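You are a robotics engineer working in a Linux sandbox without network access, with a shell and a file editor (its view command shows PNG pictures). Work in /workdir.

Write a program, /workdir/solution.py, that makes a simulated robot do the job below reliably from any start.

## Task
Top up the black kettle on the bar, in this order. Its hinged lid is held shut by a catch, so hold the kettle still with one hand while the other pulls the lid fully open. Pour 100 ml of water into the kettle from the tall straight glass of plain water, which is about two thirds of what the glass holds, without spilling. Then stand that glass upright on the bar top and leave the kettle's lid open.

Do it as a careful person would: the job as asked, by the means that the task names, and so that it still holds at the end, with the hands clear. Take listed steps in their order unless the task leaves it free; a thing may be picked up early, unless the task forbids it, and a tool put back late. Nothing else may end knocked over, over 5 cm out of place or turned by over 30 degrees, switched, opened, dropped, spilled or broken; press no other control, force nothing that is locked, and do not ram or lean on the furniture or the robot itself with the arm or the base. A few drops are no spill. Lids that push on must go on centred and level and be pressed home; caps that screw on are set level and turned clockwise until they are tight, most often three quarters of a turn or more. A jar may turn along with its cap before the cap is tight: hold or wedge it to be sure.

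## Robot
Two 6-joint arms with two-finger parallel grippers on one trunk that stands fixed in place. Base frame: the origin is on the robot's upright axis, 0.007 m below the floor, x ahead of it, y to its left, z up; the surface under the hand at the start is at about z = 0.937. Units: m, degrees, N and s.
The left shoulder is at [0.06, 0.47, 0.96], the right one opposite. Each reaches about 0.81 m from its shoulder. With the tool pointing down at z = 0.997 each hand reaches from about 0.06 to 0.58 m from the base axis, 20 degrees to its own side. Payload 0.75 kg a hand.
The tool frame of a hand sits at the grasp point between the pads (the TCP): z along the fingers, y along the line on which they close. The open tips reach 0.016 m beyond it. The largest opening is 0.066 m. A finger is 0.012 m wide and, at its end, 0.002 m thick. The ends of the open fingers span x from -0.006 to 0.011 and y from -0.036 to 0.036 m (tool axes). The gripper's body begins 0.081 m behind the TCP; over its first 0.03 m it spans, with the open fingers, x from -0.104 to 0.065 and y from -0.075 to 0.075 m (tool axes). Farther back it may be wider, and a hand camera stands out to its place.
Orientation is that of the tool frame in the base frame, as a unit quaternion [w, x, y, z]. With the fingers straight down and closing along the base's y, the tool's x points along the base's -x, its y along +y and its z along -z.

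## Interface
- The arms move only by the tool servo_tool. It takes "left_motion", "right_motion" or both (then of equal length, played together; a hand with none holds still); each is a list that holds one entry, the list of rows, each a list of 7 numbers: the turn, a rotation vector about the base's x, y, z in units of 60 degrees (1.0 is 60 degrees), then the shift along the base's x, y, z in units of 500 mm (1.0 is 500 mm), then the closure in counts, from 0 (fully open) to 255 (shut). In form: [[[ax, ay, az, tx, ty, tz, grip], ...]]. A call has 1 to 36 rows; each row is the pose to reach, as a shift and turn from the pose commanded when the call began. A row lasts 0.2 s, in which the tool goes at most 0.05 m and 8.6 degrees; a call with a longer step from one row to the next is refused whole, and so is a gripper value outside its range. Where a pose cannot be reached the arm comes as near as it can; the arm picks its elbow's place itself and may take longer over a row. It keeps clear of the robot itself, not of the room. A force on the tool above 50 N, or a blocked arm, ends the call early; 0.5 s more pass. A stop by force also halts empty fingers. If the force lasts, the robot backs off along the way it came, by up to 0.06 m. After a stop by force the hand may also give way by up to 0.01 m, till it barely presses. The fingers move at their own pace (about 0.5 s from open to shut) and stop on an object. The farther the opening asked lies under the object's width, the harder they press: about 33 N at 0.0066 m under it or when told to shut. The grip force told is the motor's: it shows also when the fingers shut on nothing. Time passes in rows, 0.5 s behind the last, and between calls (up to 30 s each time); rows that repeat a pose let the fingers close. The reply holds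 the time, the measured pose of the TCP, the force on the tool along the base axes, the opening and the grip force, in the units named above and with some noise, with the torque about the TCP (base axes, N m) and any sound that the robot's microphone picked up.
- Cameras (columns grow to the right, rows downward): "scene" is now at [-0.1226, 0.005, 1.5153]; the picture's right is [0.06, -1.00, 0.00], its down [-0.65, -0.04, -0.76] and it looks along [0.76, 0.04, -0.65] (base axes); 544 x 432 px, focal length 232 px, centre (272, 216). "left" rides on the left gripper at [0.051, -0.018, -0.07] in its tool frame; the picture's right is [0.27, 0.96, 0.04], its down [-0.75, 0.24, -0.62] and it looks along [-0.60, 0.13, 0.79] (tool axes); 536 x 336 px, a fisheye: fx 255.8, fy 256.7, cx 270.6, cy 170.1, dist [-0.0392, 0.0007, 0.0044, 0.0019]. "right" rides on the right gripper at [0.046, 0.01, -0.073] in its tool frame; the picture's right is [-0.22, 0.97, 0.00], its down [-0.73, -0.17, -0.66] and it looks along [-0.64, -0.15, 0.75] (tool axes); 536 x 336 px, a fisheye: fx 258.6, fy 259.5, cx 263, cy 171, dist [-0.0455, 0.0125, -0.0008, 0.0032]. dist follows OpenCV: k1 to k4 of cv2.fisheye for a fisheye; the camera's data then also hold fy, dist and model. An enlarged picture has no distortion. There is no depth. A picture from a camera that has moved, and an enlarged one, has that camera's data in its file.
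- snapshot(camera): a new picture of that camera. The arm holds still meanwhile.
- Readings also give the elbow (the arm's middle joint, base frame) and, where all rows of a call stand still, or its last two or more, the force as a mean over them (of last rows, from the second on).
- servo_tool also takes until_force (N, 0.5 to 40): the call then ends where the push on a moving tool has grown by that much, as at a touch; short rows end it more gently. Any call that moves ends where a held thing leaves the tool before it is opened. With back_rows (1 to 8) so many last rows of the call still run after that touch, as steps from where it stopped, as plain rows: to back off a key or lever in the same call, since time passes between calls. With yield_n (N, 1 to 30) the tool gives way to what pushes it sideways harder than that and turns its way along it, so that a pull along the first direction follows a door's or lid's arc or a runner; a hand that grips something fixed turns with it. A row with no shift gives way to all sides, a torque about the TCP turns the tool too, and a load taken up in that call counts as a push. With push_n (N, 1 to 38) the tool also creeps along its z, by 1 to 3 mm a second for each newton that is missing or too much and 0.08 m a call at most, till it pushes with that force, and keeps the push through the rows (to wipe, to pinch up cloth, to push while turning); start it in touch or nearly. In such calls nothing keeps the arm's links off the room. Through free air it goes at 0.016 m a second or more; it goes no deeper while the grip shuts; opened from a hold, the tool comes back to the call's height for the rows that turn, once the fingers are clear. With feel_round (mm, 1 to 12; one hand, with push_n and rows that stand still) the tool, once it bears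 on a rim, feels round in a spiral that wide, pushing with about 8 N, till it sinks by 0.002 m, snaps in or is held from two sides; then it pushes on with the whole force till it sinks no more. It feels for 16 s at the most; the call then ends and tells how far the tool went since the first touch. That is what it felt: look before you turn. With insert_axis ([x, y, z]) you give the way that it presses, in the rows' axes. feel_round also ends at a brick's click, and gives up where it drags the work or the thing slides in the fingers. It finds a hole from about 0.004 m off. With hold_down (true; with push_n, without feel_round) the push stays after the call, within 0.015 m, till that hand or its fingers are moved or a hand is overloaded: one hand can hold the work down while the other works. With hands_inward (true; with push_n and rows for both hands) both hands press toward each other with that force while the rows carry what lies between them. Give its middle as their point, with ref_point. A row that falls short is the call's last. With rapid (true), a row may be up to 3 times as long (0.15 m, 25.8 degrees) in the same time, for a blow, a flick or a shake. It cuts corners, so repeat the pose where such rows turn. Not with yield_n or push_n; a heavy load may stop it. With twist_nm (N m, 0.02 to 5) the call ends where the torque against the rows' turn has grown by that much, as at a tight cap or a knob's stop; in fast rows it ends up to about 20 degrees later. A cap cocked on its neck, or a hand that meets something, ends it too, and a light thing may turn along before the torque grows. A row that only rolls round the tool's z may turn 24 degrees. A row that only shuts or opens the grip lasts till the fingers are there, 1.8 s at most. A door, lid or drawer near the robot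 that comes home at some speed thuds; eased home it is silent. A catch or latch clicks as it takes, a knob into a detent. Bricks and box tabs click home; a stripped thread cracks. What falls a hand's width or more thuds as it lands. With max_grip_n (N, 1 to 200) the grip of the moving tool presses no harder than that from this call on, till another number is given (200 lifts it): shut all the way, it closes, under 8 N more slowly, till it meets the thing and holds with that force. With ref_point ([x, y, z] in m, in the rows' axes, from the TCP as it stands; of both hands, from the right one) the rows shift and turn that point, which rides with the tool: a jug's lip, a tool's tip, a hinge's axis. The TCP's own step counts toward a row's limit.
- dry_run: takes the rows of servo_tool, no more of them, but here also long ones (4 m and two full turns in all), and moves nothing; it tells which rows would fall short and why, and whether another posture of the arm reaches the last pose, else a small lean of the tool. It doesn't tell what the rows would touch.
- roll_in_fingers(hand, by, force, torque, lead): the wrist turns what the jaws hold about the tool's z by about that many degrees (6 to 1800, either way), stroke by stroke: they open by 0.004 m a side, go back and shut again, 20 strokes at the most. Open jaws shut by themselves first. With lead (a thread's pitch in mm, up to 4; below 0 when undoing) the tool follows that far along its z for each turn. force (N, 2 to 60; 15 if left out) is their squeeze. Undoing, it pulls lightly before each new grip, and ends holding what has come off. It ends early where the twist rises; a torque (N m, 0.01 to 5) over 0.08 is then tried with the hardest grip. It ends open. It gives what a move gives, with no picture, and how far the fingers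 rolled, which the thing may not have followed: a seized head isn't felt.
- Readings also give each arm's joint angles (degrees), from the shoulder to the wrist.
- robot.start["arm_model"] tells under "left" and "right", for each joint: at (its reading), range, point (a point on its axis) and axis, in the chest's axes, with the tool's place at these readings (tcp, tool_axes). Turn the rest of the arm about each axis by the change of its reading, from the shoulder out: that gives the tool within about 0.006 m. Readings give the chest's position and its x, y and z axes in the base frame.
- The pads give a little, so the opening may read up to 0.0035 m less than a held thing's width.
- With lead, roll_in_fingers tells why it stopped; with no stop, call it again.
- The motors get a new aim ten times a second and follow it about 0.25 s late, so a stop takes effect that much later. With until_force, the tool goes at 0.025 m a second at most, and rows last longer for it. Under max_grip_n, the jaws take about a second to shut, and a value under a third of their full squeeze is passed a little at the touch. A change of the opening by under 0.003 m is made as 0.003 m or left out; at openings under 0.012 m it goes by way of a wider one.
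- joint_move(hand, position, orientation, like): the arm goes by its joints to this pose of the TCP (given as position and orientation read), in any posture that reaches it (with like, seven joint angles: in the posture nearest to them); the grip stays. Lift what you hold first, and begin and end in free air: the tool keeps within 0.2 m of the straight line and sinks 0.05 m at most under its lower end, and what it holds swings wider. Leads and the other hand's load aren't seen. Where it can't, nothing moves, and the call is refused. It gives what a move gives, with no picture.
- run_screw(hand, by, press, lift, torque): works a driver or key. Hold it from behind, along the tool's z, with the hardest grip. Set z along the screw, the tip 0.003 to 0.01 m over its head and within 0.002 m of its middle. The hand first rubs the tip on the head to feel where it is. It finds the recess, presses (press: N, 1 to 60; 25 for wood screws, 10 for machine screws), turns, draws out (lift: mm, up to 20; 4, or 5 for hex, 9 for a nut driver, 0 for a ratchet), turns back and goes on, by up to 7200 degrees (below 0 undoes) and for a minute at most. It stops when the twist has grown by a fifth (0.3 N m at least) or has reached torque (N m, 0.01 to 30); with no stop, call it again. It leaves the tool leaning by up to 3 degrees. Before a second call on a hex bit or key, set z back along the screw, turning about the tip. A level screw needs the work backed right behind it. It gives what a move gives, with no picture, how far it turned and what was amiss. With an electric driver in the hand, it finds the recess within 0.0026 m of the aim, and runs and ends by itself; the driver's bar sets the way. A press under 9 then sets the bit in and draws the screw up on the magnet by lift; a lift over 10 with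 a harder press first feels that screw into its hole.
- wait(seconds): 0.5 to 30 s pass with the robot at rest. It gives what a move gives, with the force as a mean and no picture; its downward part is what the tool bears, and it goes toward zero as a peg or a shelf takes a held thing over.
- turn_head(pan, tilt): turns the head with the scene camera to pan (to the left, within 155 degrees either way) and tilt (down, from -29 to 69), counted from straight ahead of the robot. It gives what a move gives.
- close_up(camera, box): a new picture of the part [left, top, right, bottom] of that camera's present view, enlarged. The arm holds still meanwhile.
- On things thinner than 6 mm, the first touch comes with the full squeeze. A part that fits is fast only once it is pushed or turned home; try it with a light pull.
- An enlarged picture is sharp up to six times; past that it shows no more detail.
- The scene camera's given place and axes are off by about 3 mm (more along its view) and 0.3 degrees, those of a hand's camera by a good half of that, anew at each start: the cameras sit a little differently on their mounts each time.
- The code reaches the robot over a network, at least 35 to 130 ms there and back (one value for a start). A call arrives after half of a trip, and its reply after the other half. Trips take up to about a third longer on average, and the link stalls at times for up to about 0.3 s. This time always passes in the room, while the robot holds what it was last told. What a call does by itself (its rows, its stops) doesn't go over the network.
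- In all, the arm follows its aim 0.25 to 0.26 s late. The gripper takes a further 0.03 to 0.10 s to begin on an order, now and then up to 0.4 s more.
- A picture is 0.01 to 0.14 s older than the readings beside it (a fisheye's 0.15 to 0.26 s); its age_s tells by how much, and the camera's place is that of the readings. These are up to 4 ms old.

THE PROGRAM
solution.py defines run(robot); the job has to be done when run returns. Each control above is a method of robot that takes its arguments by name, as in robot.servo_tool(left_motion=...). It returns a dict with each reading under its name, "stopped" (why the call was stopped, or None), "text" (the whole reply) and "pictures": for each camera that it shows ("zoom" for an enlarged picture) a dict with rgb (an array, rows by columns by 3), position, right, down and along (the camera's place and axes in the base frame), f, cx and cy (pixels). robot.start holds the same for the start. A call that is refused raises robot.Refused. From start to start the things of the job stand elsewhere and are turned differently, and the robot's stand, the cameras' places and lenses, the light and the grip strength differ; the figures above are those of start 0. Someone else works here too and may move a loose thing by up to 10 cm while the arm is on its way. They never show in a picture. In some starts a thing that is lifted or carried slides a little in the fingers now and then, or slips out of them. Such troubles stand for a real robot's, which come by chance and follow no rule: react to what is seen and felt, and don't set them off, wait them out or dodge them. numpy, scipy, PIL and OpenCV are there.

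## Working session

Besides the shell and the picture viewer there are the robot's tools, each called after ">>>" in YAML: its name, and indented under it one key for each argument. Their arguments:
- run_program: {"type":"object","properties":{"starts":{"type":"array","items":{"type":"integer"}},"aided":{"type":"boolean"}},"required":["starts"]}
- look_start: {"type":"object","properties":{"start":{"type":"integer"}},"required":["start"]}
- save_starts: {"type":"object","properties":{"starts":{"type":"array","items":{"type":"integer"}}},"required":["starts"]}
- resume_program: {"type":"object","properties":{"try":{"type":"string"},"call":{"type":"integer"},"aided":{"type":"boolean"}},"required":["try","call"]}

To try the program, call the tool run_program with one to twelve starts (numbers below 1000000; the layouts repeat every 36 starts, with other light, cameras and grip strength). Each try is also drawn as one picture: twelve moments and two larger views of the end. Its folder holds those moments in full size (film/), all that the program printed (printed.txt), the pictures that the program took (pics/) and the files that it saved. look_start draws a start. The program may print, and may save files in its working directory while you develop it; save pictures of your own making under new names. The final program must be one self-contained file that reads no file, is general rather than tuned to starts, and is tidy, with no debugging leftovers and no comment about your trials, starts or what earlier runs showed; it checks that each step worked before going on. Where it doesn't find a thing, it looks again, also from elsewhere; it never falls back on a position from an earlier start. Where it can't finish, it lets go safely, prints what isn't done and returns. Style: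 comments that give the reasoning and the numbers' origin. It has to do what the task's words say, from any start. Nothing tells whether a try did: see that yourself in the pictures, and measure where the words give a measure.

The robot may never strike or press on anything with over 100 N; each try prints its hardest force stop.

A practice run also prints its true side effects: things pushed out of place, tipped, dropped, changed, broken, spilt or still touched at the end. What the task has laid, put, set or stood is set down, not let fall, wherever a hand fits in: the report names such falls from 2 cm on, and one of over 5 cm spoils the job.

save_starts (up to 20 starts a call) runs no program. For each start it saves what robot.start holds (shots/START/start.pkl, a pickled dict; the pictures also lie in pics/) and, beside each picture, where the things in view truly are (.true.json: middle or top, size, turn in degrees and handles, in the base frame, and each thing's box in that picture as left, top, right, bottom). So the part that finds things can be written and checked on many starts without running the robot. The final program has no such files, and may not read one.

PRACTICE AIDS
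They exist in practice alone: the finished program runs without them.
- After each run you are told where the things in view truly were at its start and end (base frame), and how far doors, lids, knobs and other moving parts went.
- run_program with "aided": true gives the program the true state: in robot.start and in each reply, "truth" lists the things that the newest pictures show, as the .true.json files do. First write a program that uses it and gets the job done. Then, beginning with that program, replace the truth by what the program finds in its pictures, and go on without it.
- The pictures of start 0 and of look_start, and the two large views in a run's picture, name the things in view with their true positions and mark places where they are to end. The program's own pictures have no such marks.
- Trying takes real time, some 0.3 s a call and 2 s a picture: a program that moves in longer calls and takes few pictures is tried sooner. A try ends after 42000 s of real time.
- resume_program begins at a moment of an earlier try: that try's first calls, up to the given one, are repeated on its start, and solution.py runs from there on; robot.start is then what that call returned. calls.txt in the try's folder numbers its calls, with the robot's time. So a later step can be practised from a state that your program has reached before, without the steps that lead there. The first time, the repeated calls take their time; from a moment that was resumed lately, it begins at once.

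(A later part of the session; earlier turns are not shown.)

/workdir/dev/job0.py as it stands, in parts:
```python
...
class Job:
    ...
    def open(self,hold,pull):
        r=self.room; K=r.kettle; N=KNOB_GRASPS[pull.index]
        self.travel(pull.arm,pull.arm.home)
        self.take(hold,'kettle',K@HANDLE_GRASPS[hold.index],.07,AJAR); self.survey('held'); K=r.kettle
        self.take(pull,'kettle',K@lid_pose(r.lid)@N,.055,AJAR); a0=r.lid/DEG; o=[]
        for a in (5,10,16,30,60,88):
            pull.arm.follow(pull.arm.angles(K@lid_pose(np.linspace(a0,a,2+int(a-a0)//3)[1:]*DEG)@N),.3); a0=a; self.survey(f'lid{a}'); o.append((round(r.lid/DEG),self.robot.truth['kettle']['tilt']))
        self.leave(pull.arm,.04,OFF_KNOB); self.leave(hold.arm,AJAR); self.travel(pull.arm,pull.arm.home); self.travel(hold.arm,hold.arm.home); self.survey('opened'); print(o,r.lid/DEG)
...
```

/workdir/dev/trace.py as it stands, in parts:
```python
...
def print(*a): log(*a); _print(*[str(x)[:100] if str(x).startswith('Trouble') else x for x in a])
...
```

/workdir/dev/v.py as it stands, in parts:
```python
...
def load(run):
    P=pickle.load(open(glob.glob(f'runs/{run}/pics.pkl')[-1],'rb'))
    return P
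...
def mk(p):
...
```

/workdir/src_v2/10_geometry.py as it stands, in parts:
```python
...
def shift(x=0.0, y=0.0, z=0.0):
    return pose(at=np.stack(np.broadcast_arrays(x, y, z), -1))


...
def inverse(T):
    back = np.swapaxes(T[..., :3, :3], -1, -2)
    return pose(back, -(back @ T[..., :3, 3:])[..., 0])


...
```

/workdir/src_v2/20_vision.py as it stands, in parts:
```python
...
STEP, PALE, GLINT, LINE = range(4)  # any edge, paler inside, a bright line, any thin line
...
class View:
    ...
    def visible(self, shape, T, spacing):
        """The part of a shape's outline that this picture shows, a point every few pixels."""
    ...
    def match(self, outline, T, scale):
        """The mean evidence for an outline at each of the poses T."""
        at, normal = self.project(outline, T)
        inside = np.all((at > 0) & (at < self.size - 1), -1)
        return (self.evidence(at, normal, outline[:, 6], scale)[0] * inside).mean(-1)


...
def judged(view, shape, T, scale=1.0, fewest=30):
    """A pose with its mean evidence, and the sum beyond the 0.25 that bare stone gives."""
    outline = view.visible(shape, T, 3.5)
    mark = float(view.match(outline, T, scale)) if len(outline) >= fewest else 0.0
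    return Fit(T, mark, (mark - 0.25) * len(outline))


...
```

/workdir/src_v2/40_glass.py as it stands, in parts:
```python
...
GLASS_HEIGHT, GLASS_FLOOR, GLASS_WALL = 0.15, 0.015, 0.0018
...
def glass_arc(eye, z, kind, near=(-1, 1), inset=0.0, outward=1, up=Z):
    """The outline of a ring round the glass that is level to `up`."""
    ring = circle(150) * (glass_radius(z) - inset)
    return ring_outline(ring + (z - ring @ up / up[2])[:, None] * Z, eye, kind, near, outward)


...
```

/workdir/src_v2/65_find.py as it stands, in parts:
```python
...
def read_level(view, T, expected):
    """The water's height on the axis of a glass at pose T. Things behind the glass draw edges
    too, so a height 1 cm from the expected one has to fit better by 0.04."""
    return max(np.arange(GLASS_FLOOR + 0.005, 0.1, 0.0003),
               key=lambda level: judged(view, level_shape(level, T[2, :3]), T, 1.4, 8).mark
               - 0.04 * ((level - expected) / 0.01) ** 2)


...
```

>>> run_program:
  starts: [1,15,20,30]
  aided: true

```text
start 1: the program ran to its end; ended at 700 s after 293 calls; force stops 0; side effects: none; picture: runs/028_start1/film.png
truly, at the start (base frame, m): kettle middle [0.549, -0.091, 1.025], turned 72.0 degrees; kettle lid middle [0.54, -0.118, 1.126], turned to -0.0 degrees (shut 0.0, open 82.0); tall glass middle [0.586, 0.099, 1.002], turned -154.0 degrees; bar top top [0.709, -0.053, 0.928], turned -94.0 degrees; light switch rocker middle [0.519, -0.801, 1.29], turned to 7.0 degrees (shut -7.0, open 7.0)
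truly, at the end (base frame, m): kettle middle [0.552, -0.09, 1.025], turned 75.0 degrees; kettle lid middle [0.558, -0.069, 1.184], turned to 81.9 degrees (shut 0.0, open 82.0); tall glass middle [0.588, 0.101, 1.002], turned -163.0 degrees; bar top top [0.709, -0.053, 0.928], turned -94.0 degrees
truly, parts that move: kettle lid turns from 0 (shut) to 82 (open) degrees: -0 at the start, -0 to 82 on the way, 81.9 at the end; light switch rocker turns from -7 (shut) to 7 (open) degrees: 7 at the start, 7 to 7 on the way, 7 at the end; top left bar cupboard drawer slides from 0 (shut) to 455 (open) mm: 0 at the start, 0 to 0 on the way, 0 at the end; kettle switch turns from 0 (shut) to 14 (open) degrees: -0 at the start, -0 to -0 on the way, 0 at the end; second left bar cupboard drawer slides from 0 (shut) to 455 (open) mm: 0 at the start, 0 to 0 on the way, 0 at the end; right bar cupboard drawer slides from 0 (shut) to 455 (open) mm: 0 at the start, 0 to 0 on the way, 0 at the end; gift box lid turns from 0 (shut) to 170 (open) degrees: -0 at the start, -0 to -0 on the way, -0 at the end
Done: about 103 ml poured.
l30 O r99 r86 Pl r-84 l-78 l-28 l-17 [70.1 51.8 32.0] scene [72.5 37.1]

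start 15: the program ran to its end; ended at 761 s after 324 calls; force stops 0; side effects: none; picture: runs/028_start15/film.png
truly, at the start (base frame, m): kettle middle [0.445, -0.063, 1.029], turned 136.0 degrees; kettle lid middle [0.465, -0.082, 1.13], turned to -0.0 degrees (shut 0.0, open 82.0); tall glass middle [0.722, 0.189, 1.006], turned -117.0 degrees; bar top top [0.679, 0.054, 0.931], turned -84.0 degrees
truly, at the end (base frame, m): kettle middle [0.426, -0.064, 1.029], turned 124.0 degrees; kettle lid middle [0.414, -0.047, 1.187], turned to 81.7 degrees (shut 0.0, open 82.0); tall glass middle [0.568, 0.39, 1.006], turned -117.0 degrees; bar top top [0.679, 0.054, 0.931], turned -84.0 degrees
truly, parts that move: kettle lid turns from 0 (shut) to 82 (open) degrees: -0 at the start, -0 to 82 on the way, 81.7 at the end; kettle switch turns from 0 (shut) to 14 (open) degrees: -0 at the start, -0 to -0 on the way, 0 at the end; top left bar cupboard drawer slides from 0 (shut) to 455 (open) mm: 0 at the start, 0 to 0 on the way, 0 at the end; right bar cupboard drawer slides from 0 (shut) to 455 (open) mm: 0 at the start, 0 to 0 on the way, 0 at the end; light switch rocker turns from -7 (shut) to 7 (open) degrees: 7 at the start, 7 to 7 on the way, 7 at the end; second left bar cupboard drawer slides from 0 (shut) to 455 (open) mm: 0 at the start, 0 to 0 on the way, 0 at the end; atomiser button slides from 0 (shut) to 4 (open) mm: -0 at the start, -0 to -0 on the way, -0 at the end
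Done: about 97 ml poured.
O l-88 l19 l-8 Gl Pl Gl l104 l40 O [70.4 52.7 34.4] scene [73.1 37.7]

start 20: the program ran to its end; ended at 533 s after 230 calls; force stops 0; side effects: none; picture: runs/028_start20/film.png
truly, at the start (base frame, m): kettle middle [0.475, 0.007, 1.023], turned 40.0 degrees; kettle lid middle [0.453, -0.01, 1.124], turned to -0.0 degrees (shut 0.0, open 82.0); tall glass middle [0.611, 0.198, 1.0], turned -82.0 degrees; light switch rocker middle [0.479, -0.701, 1.288], turned to 7.0 degrees (shut -7.0, open 7.0)
truly, at the end (base frame, m): kettle middle [0.471, 0.01, 1.023], turned 39.0 degrees; kettle lid middle [0.488, 0.024, 1.181], turned to 81.8 degrees (shut 0.0, open 82.0); tall glass middle [0.611, 0.197, 1.0], turned -79.0 degrees; light switch rocker middle [0.479, -0.701, 1.288], turned to 7.0 degrees (shut -7.0, open 7.0)
truly, parts that move: kettle lid turns from 0 (shut) to 82 (open) degrees: -0 at the start, -0 to 82 on the way, 81.8 at the end; light switch rocker turns from -7 (shut) to 7 (open) degrees: 7 at the start, 7 to 7 on the way, 7 at the end; top left bar cupboard drawer slides from 0 (shut) to 455 (open) mm: 0 at the start, 0 to 0 on the way, 0 at the end; right bar cupboard drawer slides from 0 (shut) to 455 (open) mm: 0 at the start, 0 to 0 on the way, 0 at the end; kettle switch turns from 0 (shut) to 14 (open) degrees: 0 at the start, 0 to 0 on the way, 0 at the end; gift box lid turns from 0 (shut) to 170 (open) degrees: -0 at the start, -0 to -0 on the way, -0 at the end; second left bar cupboard drawer slides from 0 (shut) to 455 (open) mm: 0 at the start, 0 to 0 on the way, 0 at the end
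Done: about 98 ml poured.
l75 l12 O l-60 l-44 Pl l26 [71.6 53.0 35.3] scene [72.8 35.9]

start 30: the program ran to its end; ended at 2019 s after 881 calls; force stops 0; side effects: kettle is still touched; picture: runs/028_start30/film.png
truly, at the start (base frame, m): kettle middle [0.523, 0.033, 1.035], turned 33.0 degrees; kettle lid middle [0.499, 0.019, 1.135], turned to -0.0 degrees (shut 0.0, open 82.0); tall glass middle [0.549, 0.245, 1.012], turned 46.0 degrees; bar top top [0.686, 0.189, 0.937], turned -91.0 degrees; light switch rocker middle [0.533, -0.567, 1.3], turned to 7.0 degrees (shut -7.0, open 7.0); plug middle [0.466, -0.805, 0.933], turned -91.0 degrees
truly, at the end (base frame, m): kettle middle [0.444, 0.031, 1.035], turned 123.0 degrees; kettle lid middle [0.459, 0.007, 1.138], turned to 2.9 degrees (shut 0.0, open 82.0); tall glass middle [0.549, 0.241, 1.012], turned 52.0 degrees; bar top top [0.686, 0.189, 0.937], turned -91.0 degrees; kettle switch middle [0.511, 0.104, 0.959], turned to 0.0 degrees (shut 0.0, open 14.0); light switch rocker middle [0.533, -0.567, 1.3], turned to 7.0 degrees (shut -7.0, open 7.0); right bar cupboard drawer middle [0.552, -0.107, 0.784], slid to 0.0 (shut 0.0, open 0.455)
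truly, parts that move: kettle lid turns from 0 (shut) to 82 (open) degrees: -0 at the start, -0 to 82 on the way, 2.9 at the end; light switch rocker turns from -7 (shut) to 7 (open) degrees: 7 at the start, 7 to 7 on the way, 7 at the end; kettle switch turns from 0 (shut) to 14 (open) degrees: -0 at the start, -0 to -0 on the way, 0 at the end; right bar cupboard drawer slides from 0 (shut) to 455 (open) mm: 0 at the start, 0 to 0 on the way, 0 at the end; gift box lid turns from 0 (shut) to 170 (open) degrees: -0 at the start, -0 to -0 on the way, -0 at the end; top left bar cupboard drawer slides from 0 (shut) to 455 (open) mm: 0 at the start, 0 to 0 on the way, 0 at the end; second left bar cupboard drawer slides from 0 (shut) to 455 (open) mm: 0 at the start, 0 to 0 on the way, 0 at the end
Not done: the lid is not open; the kettle is not in its place.
l60 l35 O l-60 l-43 l75 l39 O l-44 l-29 l-30 Pl l15 l66 l36 O l-44 l-42 l62 l33 O l-42 l-42 l62 l30 O l-55 l-30 l66 l37 [71.6 61.7 34.7] scene [72.8 28.7]
```

```bash
cd /workdir && grep -v '^  #' runs/028_start30/log.txt | grep 'LEAD\|SLID\|OPEN\|pulled\|rec kettle\|Trouble\|LEVEL\|TIPPED\|POUR\|gauge' | cut -c1-105 | head -64; echo; grep -v '^  #' runs/028_start15/log.txt | grep 'LEAD\|SLID\|OPEN\|pulled\|rec kettle\|Trouble' | cut -c1-100
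```

```text
P1 rec kettle [0.7] 220 True [-1 -2 -3 -1] lid 0/-0.0 tilt 0
LEAD kettle left (280,36,z0.18) 0.1 [-20 35 0 60]
P7 rec kettle [0.7] 236 True [-1 -3 -3 -0] lid 0/-0.0 tilt 0
SLID err [-1 7 0 -5]
LEAD kettle left (210,-0,z0.13) 0.89 [-30 -4 -0 35]
P12 rec kettle [0.7] 266 True [0 -3 -3 -0] lid 0/-0.0 tilt 0
SLID err [2 1 0 0]
OPEN left (180,12,z0.12) 1.0 (260,16,z0.23) 0.86
TRUTH pulled K [0.439, 0.029, 1.035] 123.0 0 lid 82.0 G [0.549, 0.245, 1.012] 0
P20 rec kettle [0.68] 257 True [1 -4 -3 -1] lid 82/81.9 tilt 0
LEAD kettle left (260,36,z0.11) 0.58 [41 -7 -0 -60]
P25 rec kettle [0.68] 236 True [-0 -2 -3 -0] lid 82/81.9 tilt 0
SLID err [5 3 0 -2]
LEAD kettle left (280,36,z0.18) 0.1 [-16 -32 -0 -43]
P30 rec kettle [0.6] 174 True [-1 -2 -3 1] lid 0/2.9 tilt 0
SLID err [2 6 0 0]
LEAD kettle left (280,36,z0.18) 0.1 [-24 4 -0 75]
P35 rec kettle [0.71] 247 True [-1 -3 -3 0] lid 0/2.9 tilt 0
SLID err [-2 16 0 -9]
LEAD kettle left (200,-0,z0.13) 0.91 [-4 4 -0 39]
P40 rec kettle [0.65] 230 True [0 -2 -3 0] lid 0/2.9 tilt 0
SLID err [-1 0 -0 -0]
OPEN left (180,12,z0.09) 1.0 (260,16,z0.23) 0.86
TRUTH pulled K [0.399, 0.036, 1.035] 122.0 1 lid 82.0 G [0.549, 0.245, 1.012] 0
P48 rec kettle [0.65] 235 True [1 -3 -3 -0] lid 82/82.0 tilt 0
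LEAD kettle left (220,-0,z0.13) 0.87 [23 -30 -0 -44]
P53 rec kettle [0.65] 248 True [-0 -3 -3 -0] lid 82/81.9 tilt 0
SLID err [4 2 0 -1]
LEAD kettle left (270,-0,z0.13) 0.61 [-31 -2 -0 -29]
P58 rec kettle [0.71] 255 True [-1 -2 -3 -0] lid 82/81.9 tilt 0
SLID err [1 1 0 0]
LEAD kettle left (270,36,z0.12) 0.2 [-6 -21 -0 -30]
P63 rec kettle [0.65] 192 True [-1 -2 -4 1] lid 82/81.9 tilt 0
SLID err [4 4 -0 0]
P68 gauge [0.81, 0.8] 77 slip [0.2 -0.5 0.9] [0.2 -0.4 0.0] tilt 1.6/1 [3 1 -1] burden 0.85
POUR [20 -70] 0.042
P69 gauge [0.87, 0.87] 82 slip [-1.4 0.6 0.1] [-0.4 -2.9 0.0] tilt 19.8/19 [2 -0 1] burden 0.91
LEVEL 71.6 expected 72.8
P71 gauge [0.89, 0.88] 85 slip [0.5 0.4 0.3] [0.2 -0.2 0.0] tilt 54.8/55 [1 -1 0] burden 0.94
TIPPED 75.3 lip [-22 -8 281]
P72 gauge [0.86, 0.76] 83 slip [1.1 1.0 -6.3] [-1.3 1.2 0.0] tilt 22.0/20 [2 -2 -5] burden 0.92
LEVEL 61.7 expected 51.2
P74 gauge [0.91, 0.91] 90 slip [-0.7 -0.6 5.8] [1.4 -1.7 -0.0] tilt 53.0/53 [1 -2 -0] burden 0.94
TIPPED 83.5 lip [-11 -3 278]
P75 gauge [0.85, 0.78] 86 slip [-1.0 0.3 -7.2] [-1.8 0.7 -0.0] tilt 21.9/20 [1 -1 -6] burden 0.92
LEVEL 34.7 expected 34.6
P76 gauge [0.8, 0.84] 77 slip [-3.6 0.0 3.9] [0.8 0.4 0.0] tilt 1.4/2 [3 4 0] burden 0.85
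P77 rec kettle [0.71] 220 True [-1 -2 -4 0] lid 82/81.9 tilt 0
LEAD kettle left (270,12,z0.18) 0.1 [60 -7 1 15]
P82 rec kettle [0.57] 152 True [0 -3 -3 0] lid 0/2.9 tilt 0
SLID err [2 13 -0 -6]
LEAD kettle left (280,36,z0.18) 0.1 [-25 19 0 66]
P87 rec kettle [0.62] 197 True [0 -3 -3 -0] lid 0/2.9 tilt 0
SLID err [1 9 0 -6]
LEAD kettle left (210,-0,z0.10) 0.89 [-32 -8 -0 36]
P92 rec kettle [0.64] 236 True [1 -3 -4 0] lid 0/2.9 tilt 0
SLID err [-1 1 -0 -0]
OPEN left (180,12,z0.12) 1.0 (260,16,z0.23) 0.86
TRUTH pulled K [0.441, 0.027, 1.035] 122.0 1 lid 82.0 G [0.549, 0.241, 1.012] 0
P100 rec kettle [0.67] 257 True [1 -3 -3 -0] lid 82/81.9 tilt 0
LEAD kettle left (260,12,z0.12) 0.8 [23 -29 -0 -44]
P105 rec kettle [0.67] 257 True [0 -3 -3 -0] lid 82/82.0 tilt 0
SLID err [2 5 -0 -3]
LEAD kettle left (280,36,z0.18) 0.1 [-12 -34 0 -42]

P1 rec kettle [0.66] 225 True [2 -2 -1 0] lid 0/-0.0 tilt 0
OPEN left (170,12,z0.09) 0.99 (240,22,z0.23) 0.92
TRUTH pulled K [0.443, -0.067, 1.031] 134.0 2 lid 81.3 G [0.722, 0.189, 1.006] 0
P10 rec kettle [0.61] 202 True [1 -3 -1 -0] lid 82/81.9 tilt 0
LEAD kettle left (220,-0,z0.10) 0.87 [87 -130 0 -88]
P15 rec kettle [0.2] -23 False [6 -227 -1 123] lid 82/82.0 tilt 0
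P17 rec kettle [0.71] 223 True [0 -2 -1 -0] lid 82/82.0 tilt 0
SLID err [27 77 0 -34]
LEAD kettle left (260,12,z0.12) 0.8 [-57 -72 -0 19]
P21 rec kettle [0.71] 190 True [-0 -2 -1 1] lid 82/81.9 tilt 0
SLID err [4 23 -0 -7]
LEAD kettle left (250,12,z0.12) 0.85 [26 -22 0 -8]
P25 rec kettle [0.65] 192 True [-0 -2 -1 -1] lid 82/81.9 tilt 0
SLID err [4 30 -0 -14]
LEAD glass left (350,26,z0.04) 0.62 [-184 79 0 0]
P29 rec kettle [0.68] 211 True [-0 -2 -1 -1] lid 82/81.9 tilt 0
SLID err [-4 0 1 0]
P43 rec kettle [0.67] 206 True [-1 -2 -1 -1] lid 82/81.9 tilt 0
LEAD glass left (310,26,z0.04) 1.0 [29 122 0 0]
P48 rec kettle [0.68] 209 True [-1 -2 -1 -1] lid 82/81.9 tilt 0
SLID err [1 -1 1 0]
LEAD kettle left (280,36,z0.18) 0.1 [-24 -22 0 104]
P53 rec kettle [0.68] 232 True [-0 -3 -1 0] lid 0/2.9 tilt 0
SLID err [2 14 0 -10]
LEAD kettle left (160,12,z0.09) 0.99 [-161 -47 -0 40]
P58 rec kettle [0.2] -22 False [-39 159 -1 -28] lid 0/2.9 tilt 0
P60 rec kettle [0.56] 176 True [2 -3 -3 0] lid 0/2.9 tilt 0
SLID err [12 19 -1 -12]
OPEN left (170,12,z0.09) 1.0 (240,22,z0.23) 0.92
TRUTH pulled K [0.426, -0.064, 1.029] 124.0 0 lid 82.0 G [0.568, 0.39, 1.006] 0
P68 rec kettle [0.63] 233 True [3 -4 -2 -1] lid 82/81.7 tilt 0
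```

```bash
cd /workdir && for s in 1 15 20 30; do grep -h 'CATCH\|pulled' runs/028_start$s/log.txt | head -8 | sed 's/CATCH//; s/TRUTH pulled K [^]]*]//; s/ G .*//' | paste -sd'|'; done;  for r in runs/028_start1 runs/028_start20; do grep -h 'LEAD\|SLID' $r/log.txt 2>/dev/null | paste -sd' ' | sed 's/ LEAD/\nLEAD/g'; done
```

```text
 6 [-0 1 1] 0.0227 0 0.1| 12 [-1 2 1] 0.0227 0 0.1| 18 [1 2 6] 0.0227 2 0.2| 24 [1 2 7] 0.0227 2 0.2| 30 [5 4 22] 0.0218 0 16.1| 95.0 0 lid 82.0
 6 [0 1 1] 0.0223 0 0.0| 12 [0 1 1] 0.0223 0 0.1| 18 [1 1 1] 0.0223 1 0.1| 24 [3 2 6] 0.0223 2 0.1| 30 [4 1 11] 0.0223 3 0.2| 36 [6 1 15] 0.022 4 0.2| 42 [6 -1 33] 0.0191 2 23.8| 134.0 2 lid 81.3
 6 [0 0 0] 0.0221 0 0.1| 12 [3 0 7] 0.0216 0 4.6| 18 [3 0 8] 0.0216 0 5.7| 24 [5 0 13] 0.0211 0 9.4| 30 [6 0 15] 0.0209 0 11.4| 36 [7 1 20] 0.0204 0 15.8| 116.0 0 lid 82.0
 6 [1 0 0] 0.0226 0 0.1| 12 [0 2 1] 0.0226 0 0.1| 18 [1 2 3] 0.0226 0 0.1| 24 [1 2 6] 0.0226 1 0.2| 30 [2 3 10] 0.0226 2 0.2| 36 [3 2 22] 0.0229 1 14.9| 123.0 0 lid 82.0| 6 [0 1 1] 0.0215 0 3.7
LEAD kettle left (250,-0,z0.18) -0.49 [-5 20 0 30] SLID err [3 6 -0 -6]
LEAD kettle right (260,-0,z0.10) 0.71 [-7 42 0 99] SLID err [5 -12 -0 4]
LEAD kettle right (160,-0,z0.10) 0.57 [-34 -94 0 86] SLID err [-2 9 1 -6]
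LEAD kettle right (170,-0,z0.13) 0.92 [46 -23 -0 -84] SLID err [3 -3 0 3]
LEAD kettle left (160,-0,z0.13) 0.91 [-52 49 -0 -78] SLID err [6 -1 1 -2]
LEAD kettle left (250,12,z0.12) 0.85 [-33 1 -1 -28] SLID err [3 -2 0 2]
LEAD kettle left (260,-0,z0.18) 0.07 [-5 -8 -0 -17] SLID err [2 -5 -0 3]
LEAD kettle left (260,-0,z0.13) 0.47 [-30 9 0 75] SLID err [6 -11 0 -12]
LEAD kettle left (180,12,z0.12) 1.0 [-8 10 -0 12] SLID err [2 -1 0 0]
LEAD kettle left (240,-0,z0.13) 0.81 [46 -51 -0 -60] SLID err [-2 6 0 -1]
LEAD kettle left (270,-0,z0.18) 0.1 [-38 -28 -0 -44] SLID err [-1 -4 -0 4]
LEAD kettle left (260,12,z0.18) 0.1 [11 -2 1 26] SLID err [-1 5 -1 -1]
```

```bash
cd /workdir && cat dev/v.py; cat src/40_glass* src/65_find*; python dev/v.py 028_start30 69 72 75 76
```

```text
"""v.py run idx... : draw logged pictures"""
import pickle,glob,sys,time
for f in sorted(glob.glob('src/*.py')): exec(open(f).read())
exec('def draw('+open('dev/common.py').read().split('def draw(')[1])
np.set_printoptions(linewidth=200,suppress=True,precision=1,legacy='1.25')
def load(run):
    P=pickle.load(open(glob.glob(f'runs/{run}/pics.pkl')[-1],'rb'))
    return P
class _A:
    def __init__(s,b): s.b=b; s.q=0
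    def balls(s,q): return s.b
def mk(p):
    pic=dict(p['pic']); pic['rgb']=cv2.imdecode(pic['rgb'],1); r=Room(); vars(r).update(p['room'])
    e=Eyes.__new__(Eyes); e.room=r; e.arms=[_A(b) for b in p['balls']]; th='glass' if 'glass' in p['tag'] or p['tag']=='gauge' else 'kettle'
    if pic.get('model')=='fisheye':
        i=int(np.argmin([norm(place(t)-pic['position']) for t in p['tools']])); c=e.cover(th,e.arms[i]); tool,gap=p['tools'][i],p['gaps'][i]
        def un(points,eye):
            steps=np.minimum(np.arange(0.02,0.125,0.004)[:,None],norm(points-eye)); rays=carry(inverse(tool),eye+steps[...,None]*unit(points-eye))
            return (to_fingers(rays,gap).min(0)>0.003)&(c(points,eye) if p['tag']!='gauge' else True)
    else: un=e.cover(th)
    return View(pic,un),(held_glass_shape if p['tag']=='gauge' else e.shape(th)),r
if __name__=='__main__':
    P=load(sys.argv[1]); ims=[]
    for i in sys.argv[2:]:
        p=P[int(i)]; v,sh,r=mk(p); T=p['fit'][0]; im=draw(v,sh,T,1)
        if p.get('level'): draw(v,level_shape(p['level'],T[2,:3]),T,1,im=im,col=(255,255,0))
        ims.append(im)
    sheet(ims,min(len(ims),2 if len(ims)==4 else 3))
# ---------------------------------------------------------------- the glass
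# Its frame: the origin under the middle of its foot, z along its axis. Sizes (m) as fitted
# to enlarged pictures.
GLASS_HEIGHT, GLASS_FLOOR, GLASS_WALL = 0.15, 0.015, 0.0018
GLASS_GAP = 0.055  # the fingertips' opening while it is held: they stand closer than their roots
USUAL_LEVEL = 0.0715  # 150 ml, of which the task's 100 ml are two thirds


def glass_radius(z):
    return np.interp(z, [0, GLASS_HEIGHT], [0.0297, 0.0315])


def to_glass(p):
    return to_corner(norm(p[..., :2]) - glass_radius(p[..., 2]),
                     np.abs(p[..., 2] - GLASS_HEIGHT / 2) - GLASS_HEIGHT / 2)


def glass_arc(eye, z, kind, near=(-1, 1), inset=0.0, outward=1, up=Z):
    """The outline of a ring round the glass that is level to `up`."""
    ring = circle(150) * (glass_radius(z) - inset)
    return ring_outline(ring + (z - ring @ up / up[2])[:, None] * Z, eye, kind, near, outward)


def glass_sides(eye, low, high, kind):
    z = np.arange(low, high, 0.0012)[:, None]
    grazing = np.arccos(np.minimum(1, glass_radius(z[:, 0]) / norm(eye[:2])))
    outs = (turn(Z, bearing(eye) + side * grazing)[:, :3, 0] for side in (1, -1))
    return np.concatenate([outline_rows(out * glass_radius(z) + z * Z, out, kind) for out in outs])


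def water_edge(eye):
    """Against the dark stone the water is a pale body; from low down it is seen against the wall."""
    return PALE if eye[2] > 0.2 else STEP


def level_shape(level, up=Z):
    """The function that gives the near and the far edge of the water's surface from an eye.
    From below, the far edge is seen through the water, which bends the rays, so it is left out."""
    def shape(eye):
        near = glass_arc(eye, level, water_edge(eye), (0.4, 1), GLASS_WALL / 3, up=up)
        far = glass_arc(eye, level, water_edge(eye), (-1, -0.3), 1.3 * GLASS_WALL, up=up)
        return np.r_[near, far] if (eye - level * Z) @ up > -0.003 else near
    return shape


def glass_shape(level):
    """The function that gives the standing glass's outline from an eye; the level may be None."""
    def shape(eye):
        rows = np.r_[glass_arc(eye, GLASS_HEIGHT - 0.001, LINE, inset=GLASS_WALL / 2),
                     glass_arc(eye, GLASS_FLOOR, PALE, (0.2, 1), outward=-1),
                     glass_arc(eye, 0, STEP, (0.3, 1))]
        if level is None:
            return np.r_[rows, glass_sides(eye, GLASS_FLOOR, 0.146, LINE)]
        return np.r_[rows, level_shape(level)(eye), glass_sides(eye, level + 0.004, 0.146, LINE),
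                     glass_sides(eye, GLASS_FLOOR, level - 0.002, water_edge(eye))]
    return shape


def held_glass_shape(eye):
    """The outline that the camera of the holding hand sees, from beside the glass's foot."""
    return np.r_[glass_arc(eye, GLASS_HEIGHT - 0.001, LINE, inset=GLASS_WALL / 2),
                 glass_sides(eye, 0.005, 0.146, LINE)]


# ---------------------------------------------------------------- finding things in pictures

def bar_shape(_eye):
    """Those edges of the 45 mm thick slab that stand out from what lies behind them."""
    x, y = BAR_HALF
    edges = (((-x, -y, -0.045), (-x, y, -0.045), -X - Z), ((-x, y, 0), (0.15, y, 0), Y),
             ((-x, -y, 0), (0, -y, 0), -Y), ((x, -0.2, 0), (x, 0.4, 0), X))
    return np.concatenate([outline_rows(np.linspace(a, b, int(100 * norm(np.subtract(b, a)))), out, STEP)
                           for a, b, out in edges])


def fit_bar(view):
    """The bar's Fit. Its height is the task's rough figure till the kettle's foot tells better."""
    x, y, angle = grid(np.arange(0.5, 0.95, 0.015), np.arange(-0.7, 0.7, 0.025), np.arange(-16, 17, 2) * DEG)
    poses = shift(x, y, 0.93) @ turn(Z, angle)
    marks = np.concatenate([view.match(bar_shape(None)[::4], part, 3.0) for part in np.array_split(poses, 8)])
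    return fit(view, bar_shape, poses[np.argmax(marks)], freedoms([0.015, 0.02, 0], [0, 0, 1.5]), 300)


def likely_places(view, bar, shape, count):
    """The poses on the bar at which a round thing's outline fits best."""
    x, y = np.meshgrid(np.arange(-0.35, 0.24, 0.007), np.arange(-0.5, 0.56, 0.007), indexing="ij")
    spots = carry(bar, np.stack([x, y, 0 * x], -1))
    poses = pose(at=spots) @ turn(Z, bearing(spots - view.eye))
    marks = np.zeros(x.shape)
    for i, j in zip(*grid(range(0, x.shape[0], 12), range(0, x.shape[1], 12))):
        patch = np.s_[i:i + 12, j:j + 12]  # small enough for one outline to do for all of it
        middle = poses[patch][tuple(np.array(x[patch].shape) // 2)]
        if view.shows(carry(middle, 0.07 * Z)):
            scale = round(0.007 * view.picture["f"] / norm(place(middle) - view.eye) + 0.5) / 2
            outline = view.visible(shape, middle, 3 * scale)
            if len(outline) >= 20:
                marks[patch] = view.match(outline, poses[patch], scale)
    peaks = (marks == ndimage.maximum_filter(marks, 9)) & (marks > 0)
    return poses[peaks][np.argsort(-marks[peaks])[:count]]


def along_sight(view, T, spread):
    """The row for fit() that moves a thing at pose T along the line of sight."""
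    return [np.r_[spread * unit(carry(inverse(T), view.eye) - 0.1 * Z), 0, 0, 0]]


def fit_kettle(view, guess, depth):
    """The kettle's best Fit near a place, however it is turned, and the lid's angle: left
    alone, the lid is either down or fully open. `depth` is the doubt along the line of sight."""
    def near(shape, T, aside, angle, tries):
        freedom = np.r_[freedoms([aside, aside, 0], [0, 0, angle]), along_sight(view, T, depth)]
        return fit(view, shape, T, freedom, tries)

    poses, found = near(round_kettle_shape, guess, 0.015, 0, 600).pose @ turn(Z, np.arange(0, 360, 8) * DEG), []
    for lid in (0.0, FULLY_OPEN):
        support = np.array([judged(view, kettle_shape(lid), T, 2.0).support for T in poses])
        peaks = np.flatnonzero(support == ndimage.maximum_filter1d(support, 3, mode="wrap"))
        found += [(near(kettle_shape(lid), poses[i], 0.003, 5, 200), lid)
                  for i in peaks[np.argsort(-support[peaks])[:3]]]
    best, lid = max(found, key=lambda pair: pair[0].support)
    return near(kettle_shape(lid), best.pose, 0.003, 3, 1200), lid


def read_level(view, T, expected):
    """The water's height on the axis of a glass at pose T. Things behind the glass draw edges
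    too, so a height 1 cm from the expected one has to fit better by 0.04."""
    return max(np.arange(GLASS_FLOOR + 0.005, 0.1, 0.0003),
               key=lambda level: judged(view, level_shape(level, T[2, :3]), T, 1.4, 8).mark
               - 0.04 * ((level - expected) / 0.01) ** 2)


def fit_glass(view, guess, level):
    """The standing glass's best Fit near a place, and its water level, near the given one."""
    freedom = freedoms([0.008, 0.008, 0.001], 0)
    spot = fit(view, glass_shape(None), guess, freedom, 400).pose
    level = read_level(view, spot, level)
    found = fit(view, glass_shape(level), spot, freedom / 3, 200)
    # Through plain water the colours' tones differ by about 0.1, through the drink by 0.9.
    tones = view.sample(view.pixels(carry(found.pose, np.outer(np.linspace(0.02, 0.14, 25), Z))), 3)
    return found if np.percentile(np.ptp(tones, axis=1), 70) < 0.5 else Fit(guess, 0.0, 0.0), level
```

View /workdir/pics/a.png

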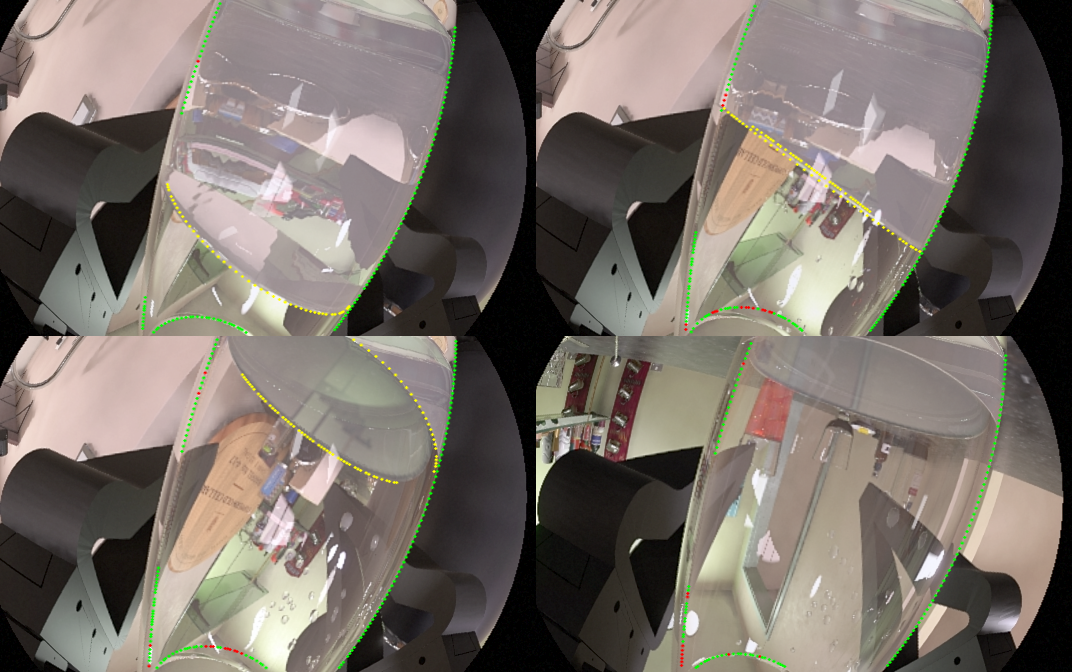

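```bash
cd /workdir && cat src/20_vision*; grep -h 'FILL' runs/02[368]*/log.txt | paste -sd' '; grep -h 'gauge' runs/02[368]*/log.txt | sed 's/.*slip \[\([^]]*\)\].*/\1/' | awk '{printf "%s ", $3}'
```

```text
# ---------------------------------------------------------------- fitting outlines to pictures
# A black kettle on black stone and a clear glass give no colours to go by, but their shapes
# are known. An outline is an array of rows (point, outward normal, kind), and a thing is
# found by moving its outline till it lies on the picture's edges.
STEP, PALE, GLINT, LINE = range(4)  # any edge, paler inside, a bright line, any thin line
Fit = namedtuple("Fit", "pose mark support")


def outline_rows(points, normals, kind):
    points, normals = np.broadcast_arrays(points, normals)
    return np.c_[points, normals, np.full(len(points), kind)]


def curve_outline(points, eye, kind):
    return outline_rows(points, unit(np.cross(np.gradient(points, axis=0), eye - points)), kind)


def ring_outline(points, eye, kind, near, outward=1):
    """The part of a ring round z whose cosine to the eye lies in `near`; outward 1 is up."""
    rows = curve_outline(points, eye, kind)
    rows[:, 3:6] *= outward * np.copysign(1, rows[:, 5:6])
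    cosine = unit(points[:, :2]) @ unit(eye[:2])
    return rows[(cosine >= near[0]) & (cosine <= near[1])]


def moved(T, outline):
    return np.c_[carry(T, outline[:, :3]), outline[:, 3:6] @ T[:3, :3].T, outline[:, 6]]


def rounded(corners, count):
    """Evenly spaced points on a polygon whose corners are cut three times (Chaikin)."""
    p = np.array(corners, float)
    for _ in range(3):
        cuts = np.stack([0.75 * p[:-1] + 0.25 * p[1:], 0.25 * p[:-1] + 0.75 * p[1:]], 1)
        p = np.r_[p[:1], cuts.reshape(-1, p.shape[1]), p[-1:]]
    run = np.r_[0, np.cumsum(norm(np.diff(p, axis=0)))]
    at = np.linspace(0, run[-1], count)
    return np.stack([np.interp(at, run, column) for column in p.T], -1)


def circle(count):
    angle = np.linspace(-np.pi, np.pi, count + 1)
    return np.stack([np.cos(angle), np.sin(angle), 0 * angle], -1)


def lathe(profile, count):
    """A grid of points on the surface made by turning rows (radius, height) round z."""
    return profile[:, None, :1] * circle(count) + profile[:, None, 1:] * Z


def with_normals(points):
    normals = np.cross(np.gradient(points, axis=1, edge_order=2), np.gradient(points, axis=0))
    return np.concatenate([points, unit(normals)], -1)


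def silhouette(surface, eye):
    """Where a surface grid turns away from the eye, as an outline."""
    facing = np.sum(surface[..., 3:] * (eye - surface[..., :3]), -1)
    found = []
    for s, f in ((surface, facing), (np.swapaxes(surface, 0, 1), facing.T)):
        cross = f[:-1] * f[1:] < 0
        part = (f[:-1][cross] / (f[:-1][cross] - f[1:][cross]))[:, None]
        found.append(s[:-1][cross] * (1 - part) + s[1:][cross] * part)
    found = np.concatenate(found)
    return outline_rows(found[:, :3], unit(found[:, 3:]), STEP)


def in_sight(points, eye, distance, depth):
    """Whether each point's ray to the eye stays less than depth deep in a solid."""
    steps = np.r_[0.004:0.03:0.004, 0.03:0.4:0.012][:, None, None]
    steps = np.minimum(steps, norm(eye - points)[:, None])
    return distance(points + steps * unit(eye - points)).min(0) > -depth


class View:
    """One picture with its camera. `unhidden` tells which points nothing else covers."""

    def __init__(self, picture, unhidden=None):
        self.picture, self.unhidden = picture, unhidden
        axes = np.stack([picture[k] for k in ("right", "down", "along")], 1)
        self.camera = pose(axes, picture["position"])
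        self.eye = place(self.camera)
        self.size = np.array(picture["rgb"].shape[1::-1])
        # On a log scale an edge is as strong in dim light as in bright; 25 tames the grain.
        self.tone = np.log(picture["rgb"].astype(np.float32) + 25)
        self.blurs = {}

    def pixels(self, points):
        p, pic = (points - self.eye) @ self.camera[:3, :3], self.picture
        if pic.get("model") == "fisheye":
            off = np.arctan2(norm(p[..., :2]), p[..., 2])
            off = off * np.polyval([*pic["dist"][::-1], 1], np.minimum(off, 1.3) ** 2)
            flat = unit(p[..., :2]) * off[..., None]
        else:
            flat = p[..., :2] / np.maximum(p[..., 2:], 1e-3)
        return flat * [pic["f"], pic.get("fy", pic["f"])] + [pic["cx"] - 0.5, pic["cy"] - 0.5]

    def shows(self, points):
        at = self.pixels(points)
        inside = np.all((at > 3) & (at < self.size - 4), -1)
        if self.picture.get("model") == "fisheye":  # its corners are black
            inside &= norm(at - self.size / 2) < 0.47 * self.size[0]
        return inside

    def project(self, outline, T):
        """The pixels of an outline at pose T, and its unit normals in the picture."""
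        at = self.pixels(carry(T, outline[:, :3]))
        return at, unit(self.pixels(carry(T, outline[:, :3] + 1e-4 * outline[:, 3:6])) - at)

    def visible(self, shape, T, spacing):
        """The part of a shape's outline that this picture shows, a point every few pixels."""
        outline = shape(carry(inverse(T), self.eye))
        outline = outline[self.shows(carry(T, outline[:, :3]))]
        cell = np.floor(self.pixels(carry(T, outline[:, :3])) / spacing) @ [4, 4096] + outline[:, 6]
        outline = outline[np.sort(np.unique(cell, return_index=True)[1])]
        if self.unhidden and len(outline):
            outline = outline[self.unhidden(carry(T, outline[:, :3]), self.eye)]
        return outline

    def sample(self, at, blur):
        if blur not in self.blurs:
            self.blurs[blur] = cv2.GaussianBlur(self.tone, (0, 0), blur)
        flat = np.ascontiguousarray(at.reshape(-1, at.shape[-2], 2), np.float32)
        tones = cv2.remap(self.blurs[blur], flat, None, cv2.INTER_LINEAR, None, cv2.BORDER_REPLICATE)
        return tones.reshape(at.shape[:-1] + (3,))

    def evidence(self, at, normal, kind, scale):
        """How well (0 to 1) the picture shows each point's kind of edge, at `scale` pixels."""
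        tangent = normal[..., ::-1] * [1, -1]

        def strip(offset):  # a mean along the edge keeps it and evens out the stone's specks
            middle = at + offset * scale * normal
            return sum(self.sample(middle + k * scale * tangent, 0.7 * scale) for k in (-2, 0, 2)) / 3

        inner, middle, outer = strip(-1.4), strip(0), strip(1.4)
        step = norm(inner - outer) / np.sqrt(3)
        ridge = (middle - (inner + outer) / 2).mean(-1)
        # Where the tone also changes along the outline, the edge belongs to something else.
        clutter = norm(self.sample(at + 1.4 * scale * tangent, 0.7 * scale)
                       - self.sample(at - 1.4 * scale * tangent, 0.7 * scale)) / np.sqrt(3)
        strength = np.choose(kind.astype(int), [step, (inner - outer).mean(-1), 1.5 * ridge,
                                                np.maximum(2.5 * np.abs(ridge), step)])
        strength = np.maximum(strength, 0) ** 2
        return strength / (strength + 0.06 ** 2 + (1.5 * clutter) ** 2), np.sqrt(strength)

    def match(self, outline, T, scale):
        """The mean evidence for an outline at each of the poses T."""
        at, normal = self.project(outline, T)
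        inside = np.all((at > 0) & (at < self.size - 1), -1)
        return (self.evidence(at, normal, outline[:, 6], scale)[0] * inside).mean(-1)


def refine(view, shape, guess, freedom, state, scales):
    """Pull an outline onto the edges near it; returns the new state.

    The pose is guess @ twist(state @ freedom): each row of `freedom` is a motion of one
    standard deviation, so what the picture cannot tell stays near the guess. Each point
    weighs all edges along its normal, with a window that narrows from pass to pass.
    """
    def posed(s):
        return guess @ twist(s @ freedom)

    for scale in scales:
        outline = view.visible(shape, posed(state), 2 + 1.5 * scale)
        if len(outline) < 12:
            break
        at, normal = view.project(outline, posed(state))
        nudged = view.project(outline, posed(state + 0.01 * np.eye(len(state))))[0]
        slope = np.sum((nudged - at) * normal, -1).T / 0.01
        offsets = np.arange(-5, 5.1, 0.5)[:, None] * scale
        likely, strength = view.evidence(at + offsets[..., None] * normal, normal, outline[:, 6], scale)
        crest = strength / np.maximum(ndimage.maximum_filter1d(strength, 7, axis=0), 1e-6)
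        likely = likely * crest ** 6
        change = np.zeros(len(state))
        for window in np.array([2.5, 2, 1.5, 1.2, 1, 0.8, 0.8, 0.8]) * scale:
            weight = likely * np.exp(-0.5 * ((offsets - slope @ change) / window) ** 2)
            weight /= (weight.sum(0) + 0.25) * (2.5 * window) ** 2
            change = np.linalg.solve((slope.T * weight.sum(0)) @ slope + np.eye(len(state)),
                                     slope.T @ (weight * offsets).sum(0) - state)
        state = state + change
    return state


def judged(view, shape, T, scale=1.0, fewest=30):
    """A pose with its mean evidence, and the sum beyond the 0.25 that bare stone gives."""
    outline = view.visible(shape, T, 3.5)
    mark = float(view.match(outline, T, scale)) if len(outline) >= fewest else 0.0
    return Fit(T, mark, (mark - 0.25) * len(outline))


def polish(view, shape, guess, freedom, state=0.0):
    state = refine(view, shape, guess, freedom, state + np.zeros(len(freedom)), (3, 2, 1.4, 1))
    return judged(view, shape, guess @ twist(state @ freedom))


def fit(view, shape, guess, freedom, tries=900):
    """The best Fit near the guess: random poses, bred from coarse to fine, then polished."""
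    rng, outline = np.random.default_rng(0), view.visible(shape, guess, 9)
    if len(outline) < 12:
        return Fit(guess, 0.0, 0.0)
    states = 1.25 * rng.normal(size=(tries, len(freedom)))
    for scale, spread in ((4, 0.4), (2.5, 0.2), (1.8, 0)):
        marks = view.match(outline, guess @ twist(states @ freedom), scale)
        best = states[np.argsort(-marks)[:tries // 20]]
        states = np.r_[best, rng.normal(np.repeat(best, 11, axis=0), spread)]
    return max((polish(view, shape, guess, freedom, state) for state in (0.0, *best[[0, 3, 9]])),
               key=lambda found: found.support)


def freedoms(shifts, turns, about=np.zeros(3)):
    """Rows for fit(): shifts (m) along and turns (degrees) round the shape's axes at a point."""
    spins = np.diag(np.broadcast_to(turns, 3)) * DEG
    rows = np.r_[np.c_[np.diag(np.broadcast_to(shifts, 3)), np.zeros((3, 3))],
                 np.c_[np.cross(about, spins), spins]]
    return rows[rows.any(1)]


FILL left (350,18,z0.06) 0.89 FILL left (345,14,z0.06) 0.35 FILL left (345,14,z0.06) 0.35 FILL left (345,14,z0.06) 0.35 FILL left (345,14,z0.06) 0.35 FILL left (0,14,z0.06) 1.0 FILL left (305,18,z0.06) 0.6 FILL right (0,18,z0.06) 1.0 FILL left (265,18,z0.06) 0.9 FILL left (0,14,z0.06) 0.93 FILL left (305,18,z0.06) 0.75 FILL left (320,18,z0.06) 0.96 FILL left (5,18,z0.06) 1.0 FILL left (20,18,z0.06) 0.98
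0.7 0.8 1.1 1.2 0.8 0.7 -1.3 3.1 -0.1 2.9 -0.1 1.9 1.3 -16.4 -9.3 0.9 -2.5 -1.4 -3.0 0.3 -1.8 -4.0 2.1 -1.2 -1.1 -0.8 -2.3 1.2 1.0 1.0 1.4 -0.1 2.1 -0.7 2.2 1.3 3.2 -0.0 0.7 -1.5 -1.7 0.8 2.2 3.9 -7.1 -0.7 -0.2 -5.1 1.6 1.8 0.7 -0.4 -0.1 2.0 -0.2 2.7 -3.1 1.6 0.1 0.0 0.4 0.0 0.1 0.6 1.8 0.6 0.8 -0.0 1.8 -1.5 -0.7 0.9 0.1 0.3 -6.3 5.8 -7.2 3.9 
```

```bash
cd /workdir && cat > dev/a1.py <<'E'
exec(open('dev/v.py').read().split("if __name__")[0])
rim=lambda eye:glass_arc(eye, GLASS_HEIGHT - 0.001, LINE, inset=GLASS_WALL / 2)
for run in sorted(glob.glob('runs/02[3-9]*/pics.pkl')):
    P=pickle.load(open(run,'rb')); o=[]; first=None
    for i,p in enumerate(P):
        if p['tag']=='gauge' and p.get('level'):
            v,sh,r=mk(p); T=p['fit'][0]
            if first is None: first=inverse(v.camera)@T
            G=v.camera@first
            zs=np.arange(-.012,.0121,.0005); ol=v.visible(rim,G,3); m=v.match(ol,G@shift(z=zs),1.0) if len(ol) else zs*0
            o.append(f"P{i} {judged(v,sh,G).mark:.2f}/{judged(v,sh,T).mark:.2f} rim {judged(v,rim,G,1,3).mark:.2f}/{judged(v,rim,T,1,3).mark:.2f} dz{zs[np.argmax(m)]*1e3:.1f} L{read_level(v,G,p['level'])*1e3:.1f}/{p['level']*1e3:.1f}")
    if o: print(run[5:16],' | '.join(o))
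E
OMP_NUM_THREADS=1 python dev/a1.py; tail -qn1 runs/02[368]*/printed.txt | sed 's/.*\[7/[7/;' | paste -sd' '
```

```text
023_start23 P42 0.69/0.69 rim 0.52/0.52 dz0.5 L71.0/71.0 | P45 0.66/0.65 rim 0.51/0.49 dz0.5 L53.6/53.0 | P48 0.66/0.57 rim 0.50/0.46 dz0.5 L35.0/33.5
023_start35 P54 0.76/0.76 rim 0.66/0.65 dz0.0 L69.8/69.8 | P57 0.28/0.76 rim 0.04/0.58 dz7.5 L49.1/50.0 | P60 0.44/0.79 rim 0.09/0.70 dz8.0 L29.0/34.4
026_start1/ P51 0.74/0.74 rim 0.78/0.78 dz0.5 L71.6/71.6 | P54 0.73/0.74 rim 0.68/0.70 dz0.5 L53.6/53.3 | P57 0.71/0.71 rim 0.69/0.72 dz0.5 L35.9/35.6
026_start24 P31 0.74/0.74 rim 0.59/0.60 dz0.0 L69.2/69.2 | P34 0.74/0.74 rim 0.60/0.61 dz-0.5 L49.1/48.5 | P37 0.72/0.73 rim 0.53/0.54 dz-0.5 L33.2/33.2
026_start5/ P56 0.75/0.75 rim 0.57/0.57 dz0.5 L69.5/69.5 | P59 0.71/0.57 rim 0.51/0.56 dz0.0 L42.2/44.3 | P62 0.70/0.62 rim 0.49/0.55 dz0.5 L31.4/31.4
026_start9/ P52 0.65/0.65 rim 0.54/0.54 dz0.5 L69.5/69.8 | P55 0.63/0.62 rim 0.44/0.43 dz0.0 L48.5/48.5 | P58 0.53/0.64 rim 0.35/0.40 dz2.5 L29.9/33.8
028_start1/ P33 0.74/0.74 rim 0.54/0.54 dz-0.5 L70.1/70.1 | P36 0.73/0.74 rim 0.52/0.53 dz0.0 L54.5/51.8 | P39 0.71/0.77 rim 0.46/0.50 dz0.5 L35.0/32.0
028_start15 P35 0.84/0.83 rim 0.72/0.71 dz-0.5 L70.4/70.4 | P38 0.82/0.83 rim 0.61/0.66 dz0.5 L53.6/52.7 | P41 0.82/0.81 rim 0.62/0.63 dz1.5 L34.1/34.4
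028_start20 P36 0.87/0.87 rim 0.83/0.83 dz0.0 L71.6/71.6 | P39 0.87/0.87 rim 0.79/0.80 dz0.0 L53.0/53.0 | P42 0.84/0.84 rim 0.81/0.84 dz-0.5 L35.6/35.3
028_start30 P69 0.87/0.87 rim 0.86/0.86 dz0.0 L71.6/71.6 | P72 0.85/0.76 rim 0.83/0.52 dz0.5 L54.8/61.7 | P75 0.69/0.78 rim 0.65/0.55 dz3.0 L25.4/34.7
[72.8 36.5] O [] scene [53.3] [72.8 33.5] [72.5 35.3] [72.8 34.4] [72.2 32.6] [73.1 34.7] [72.5 37.1] [73.1 37.7] [72.8 35.9] [72.8 28.7]
```

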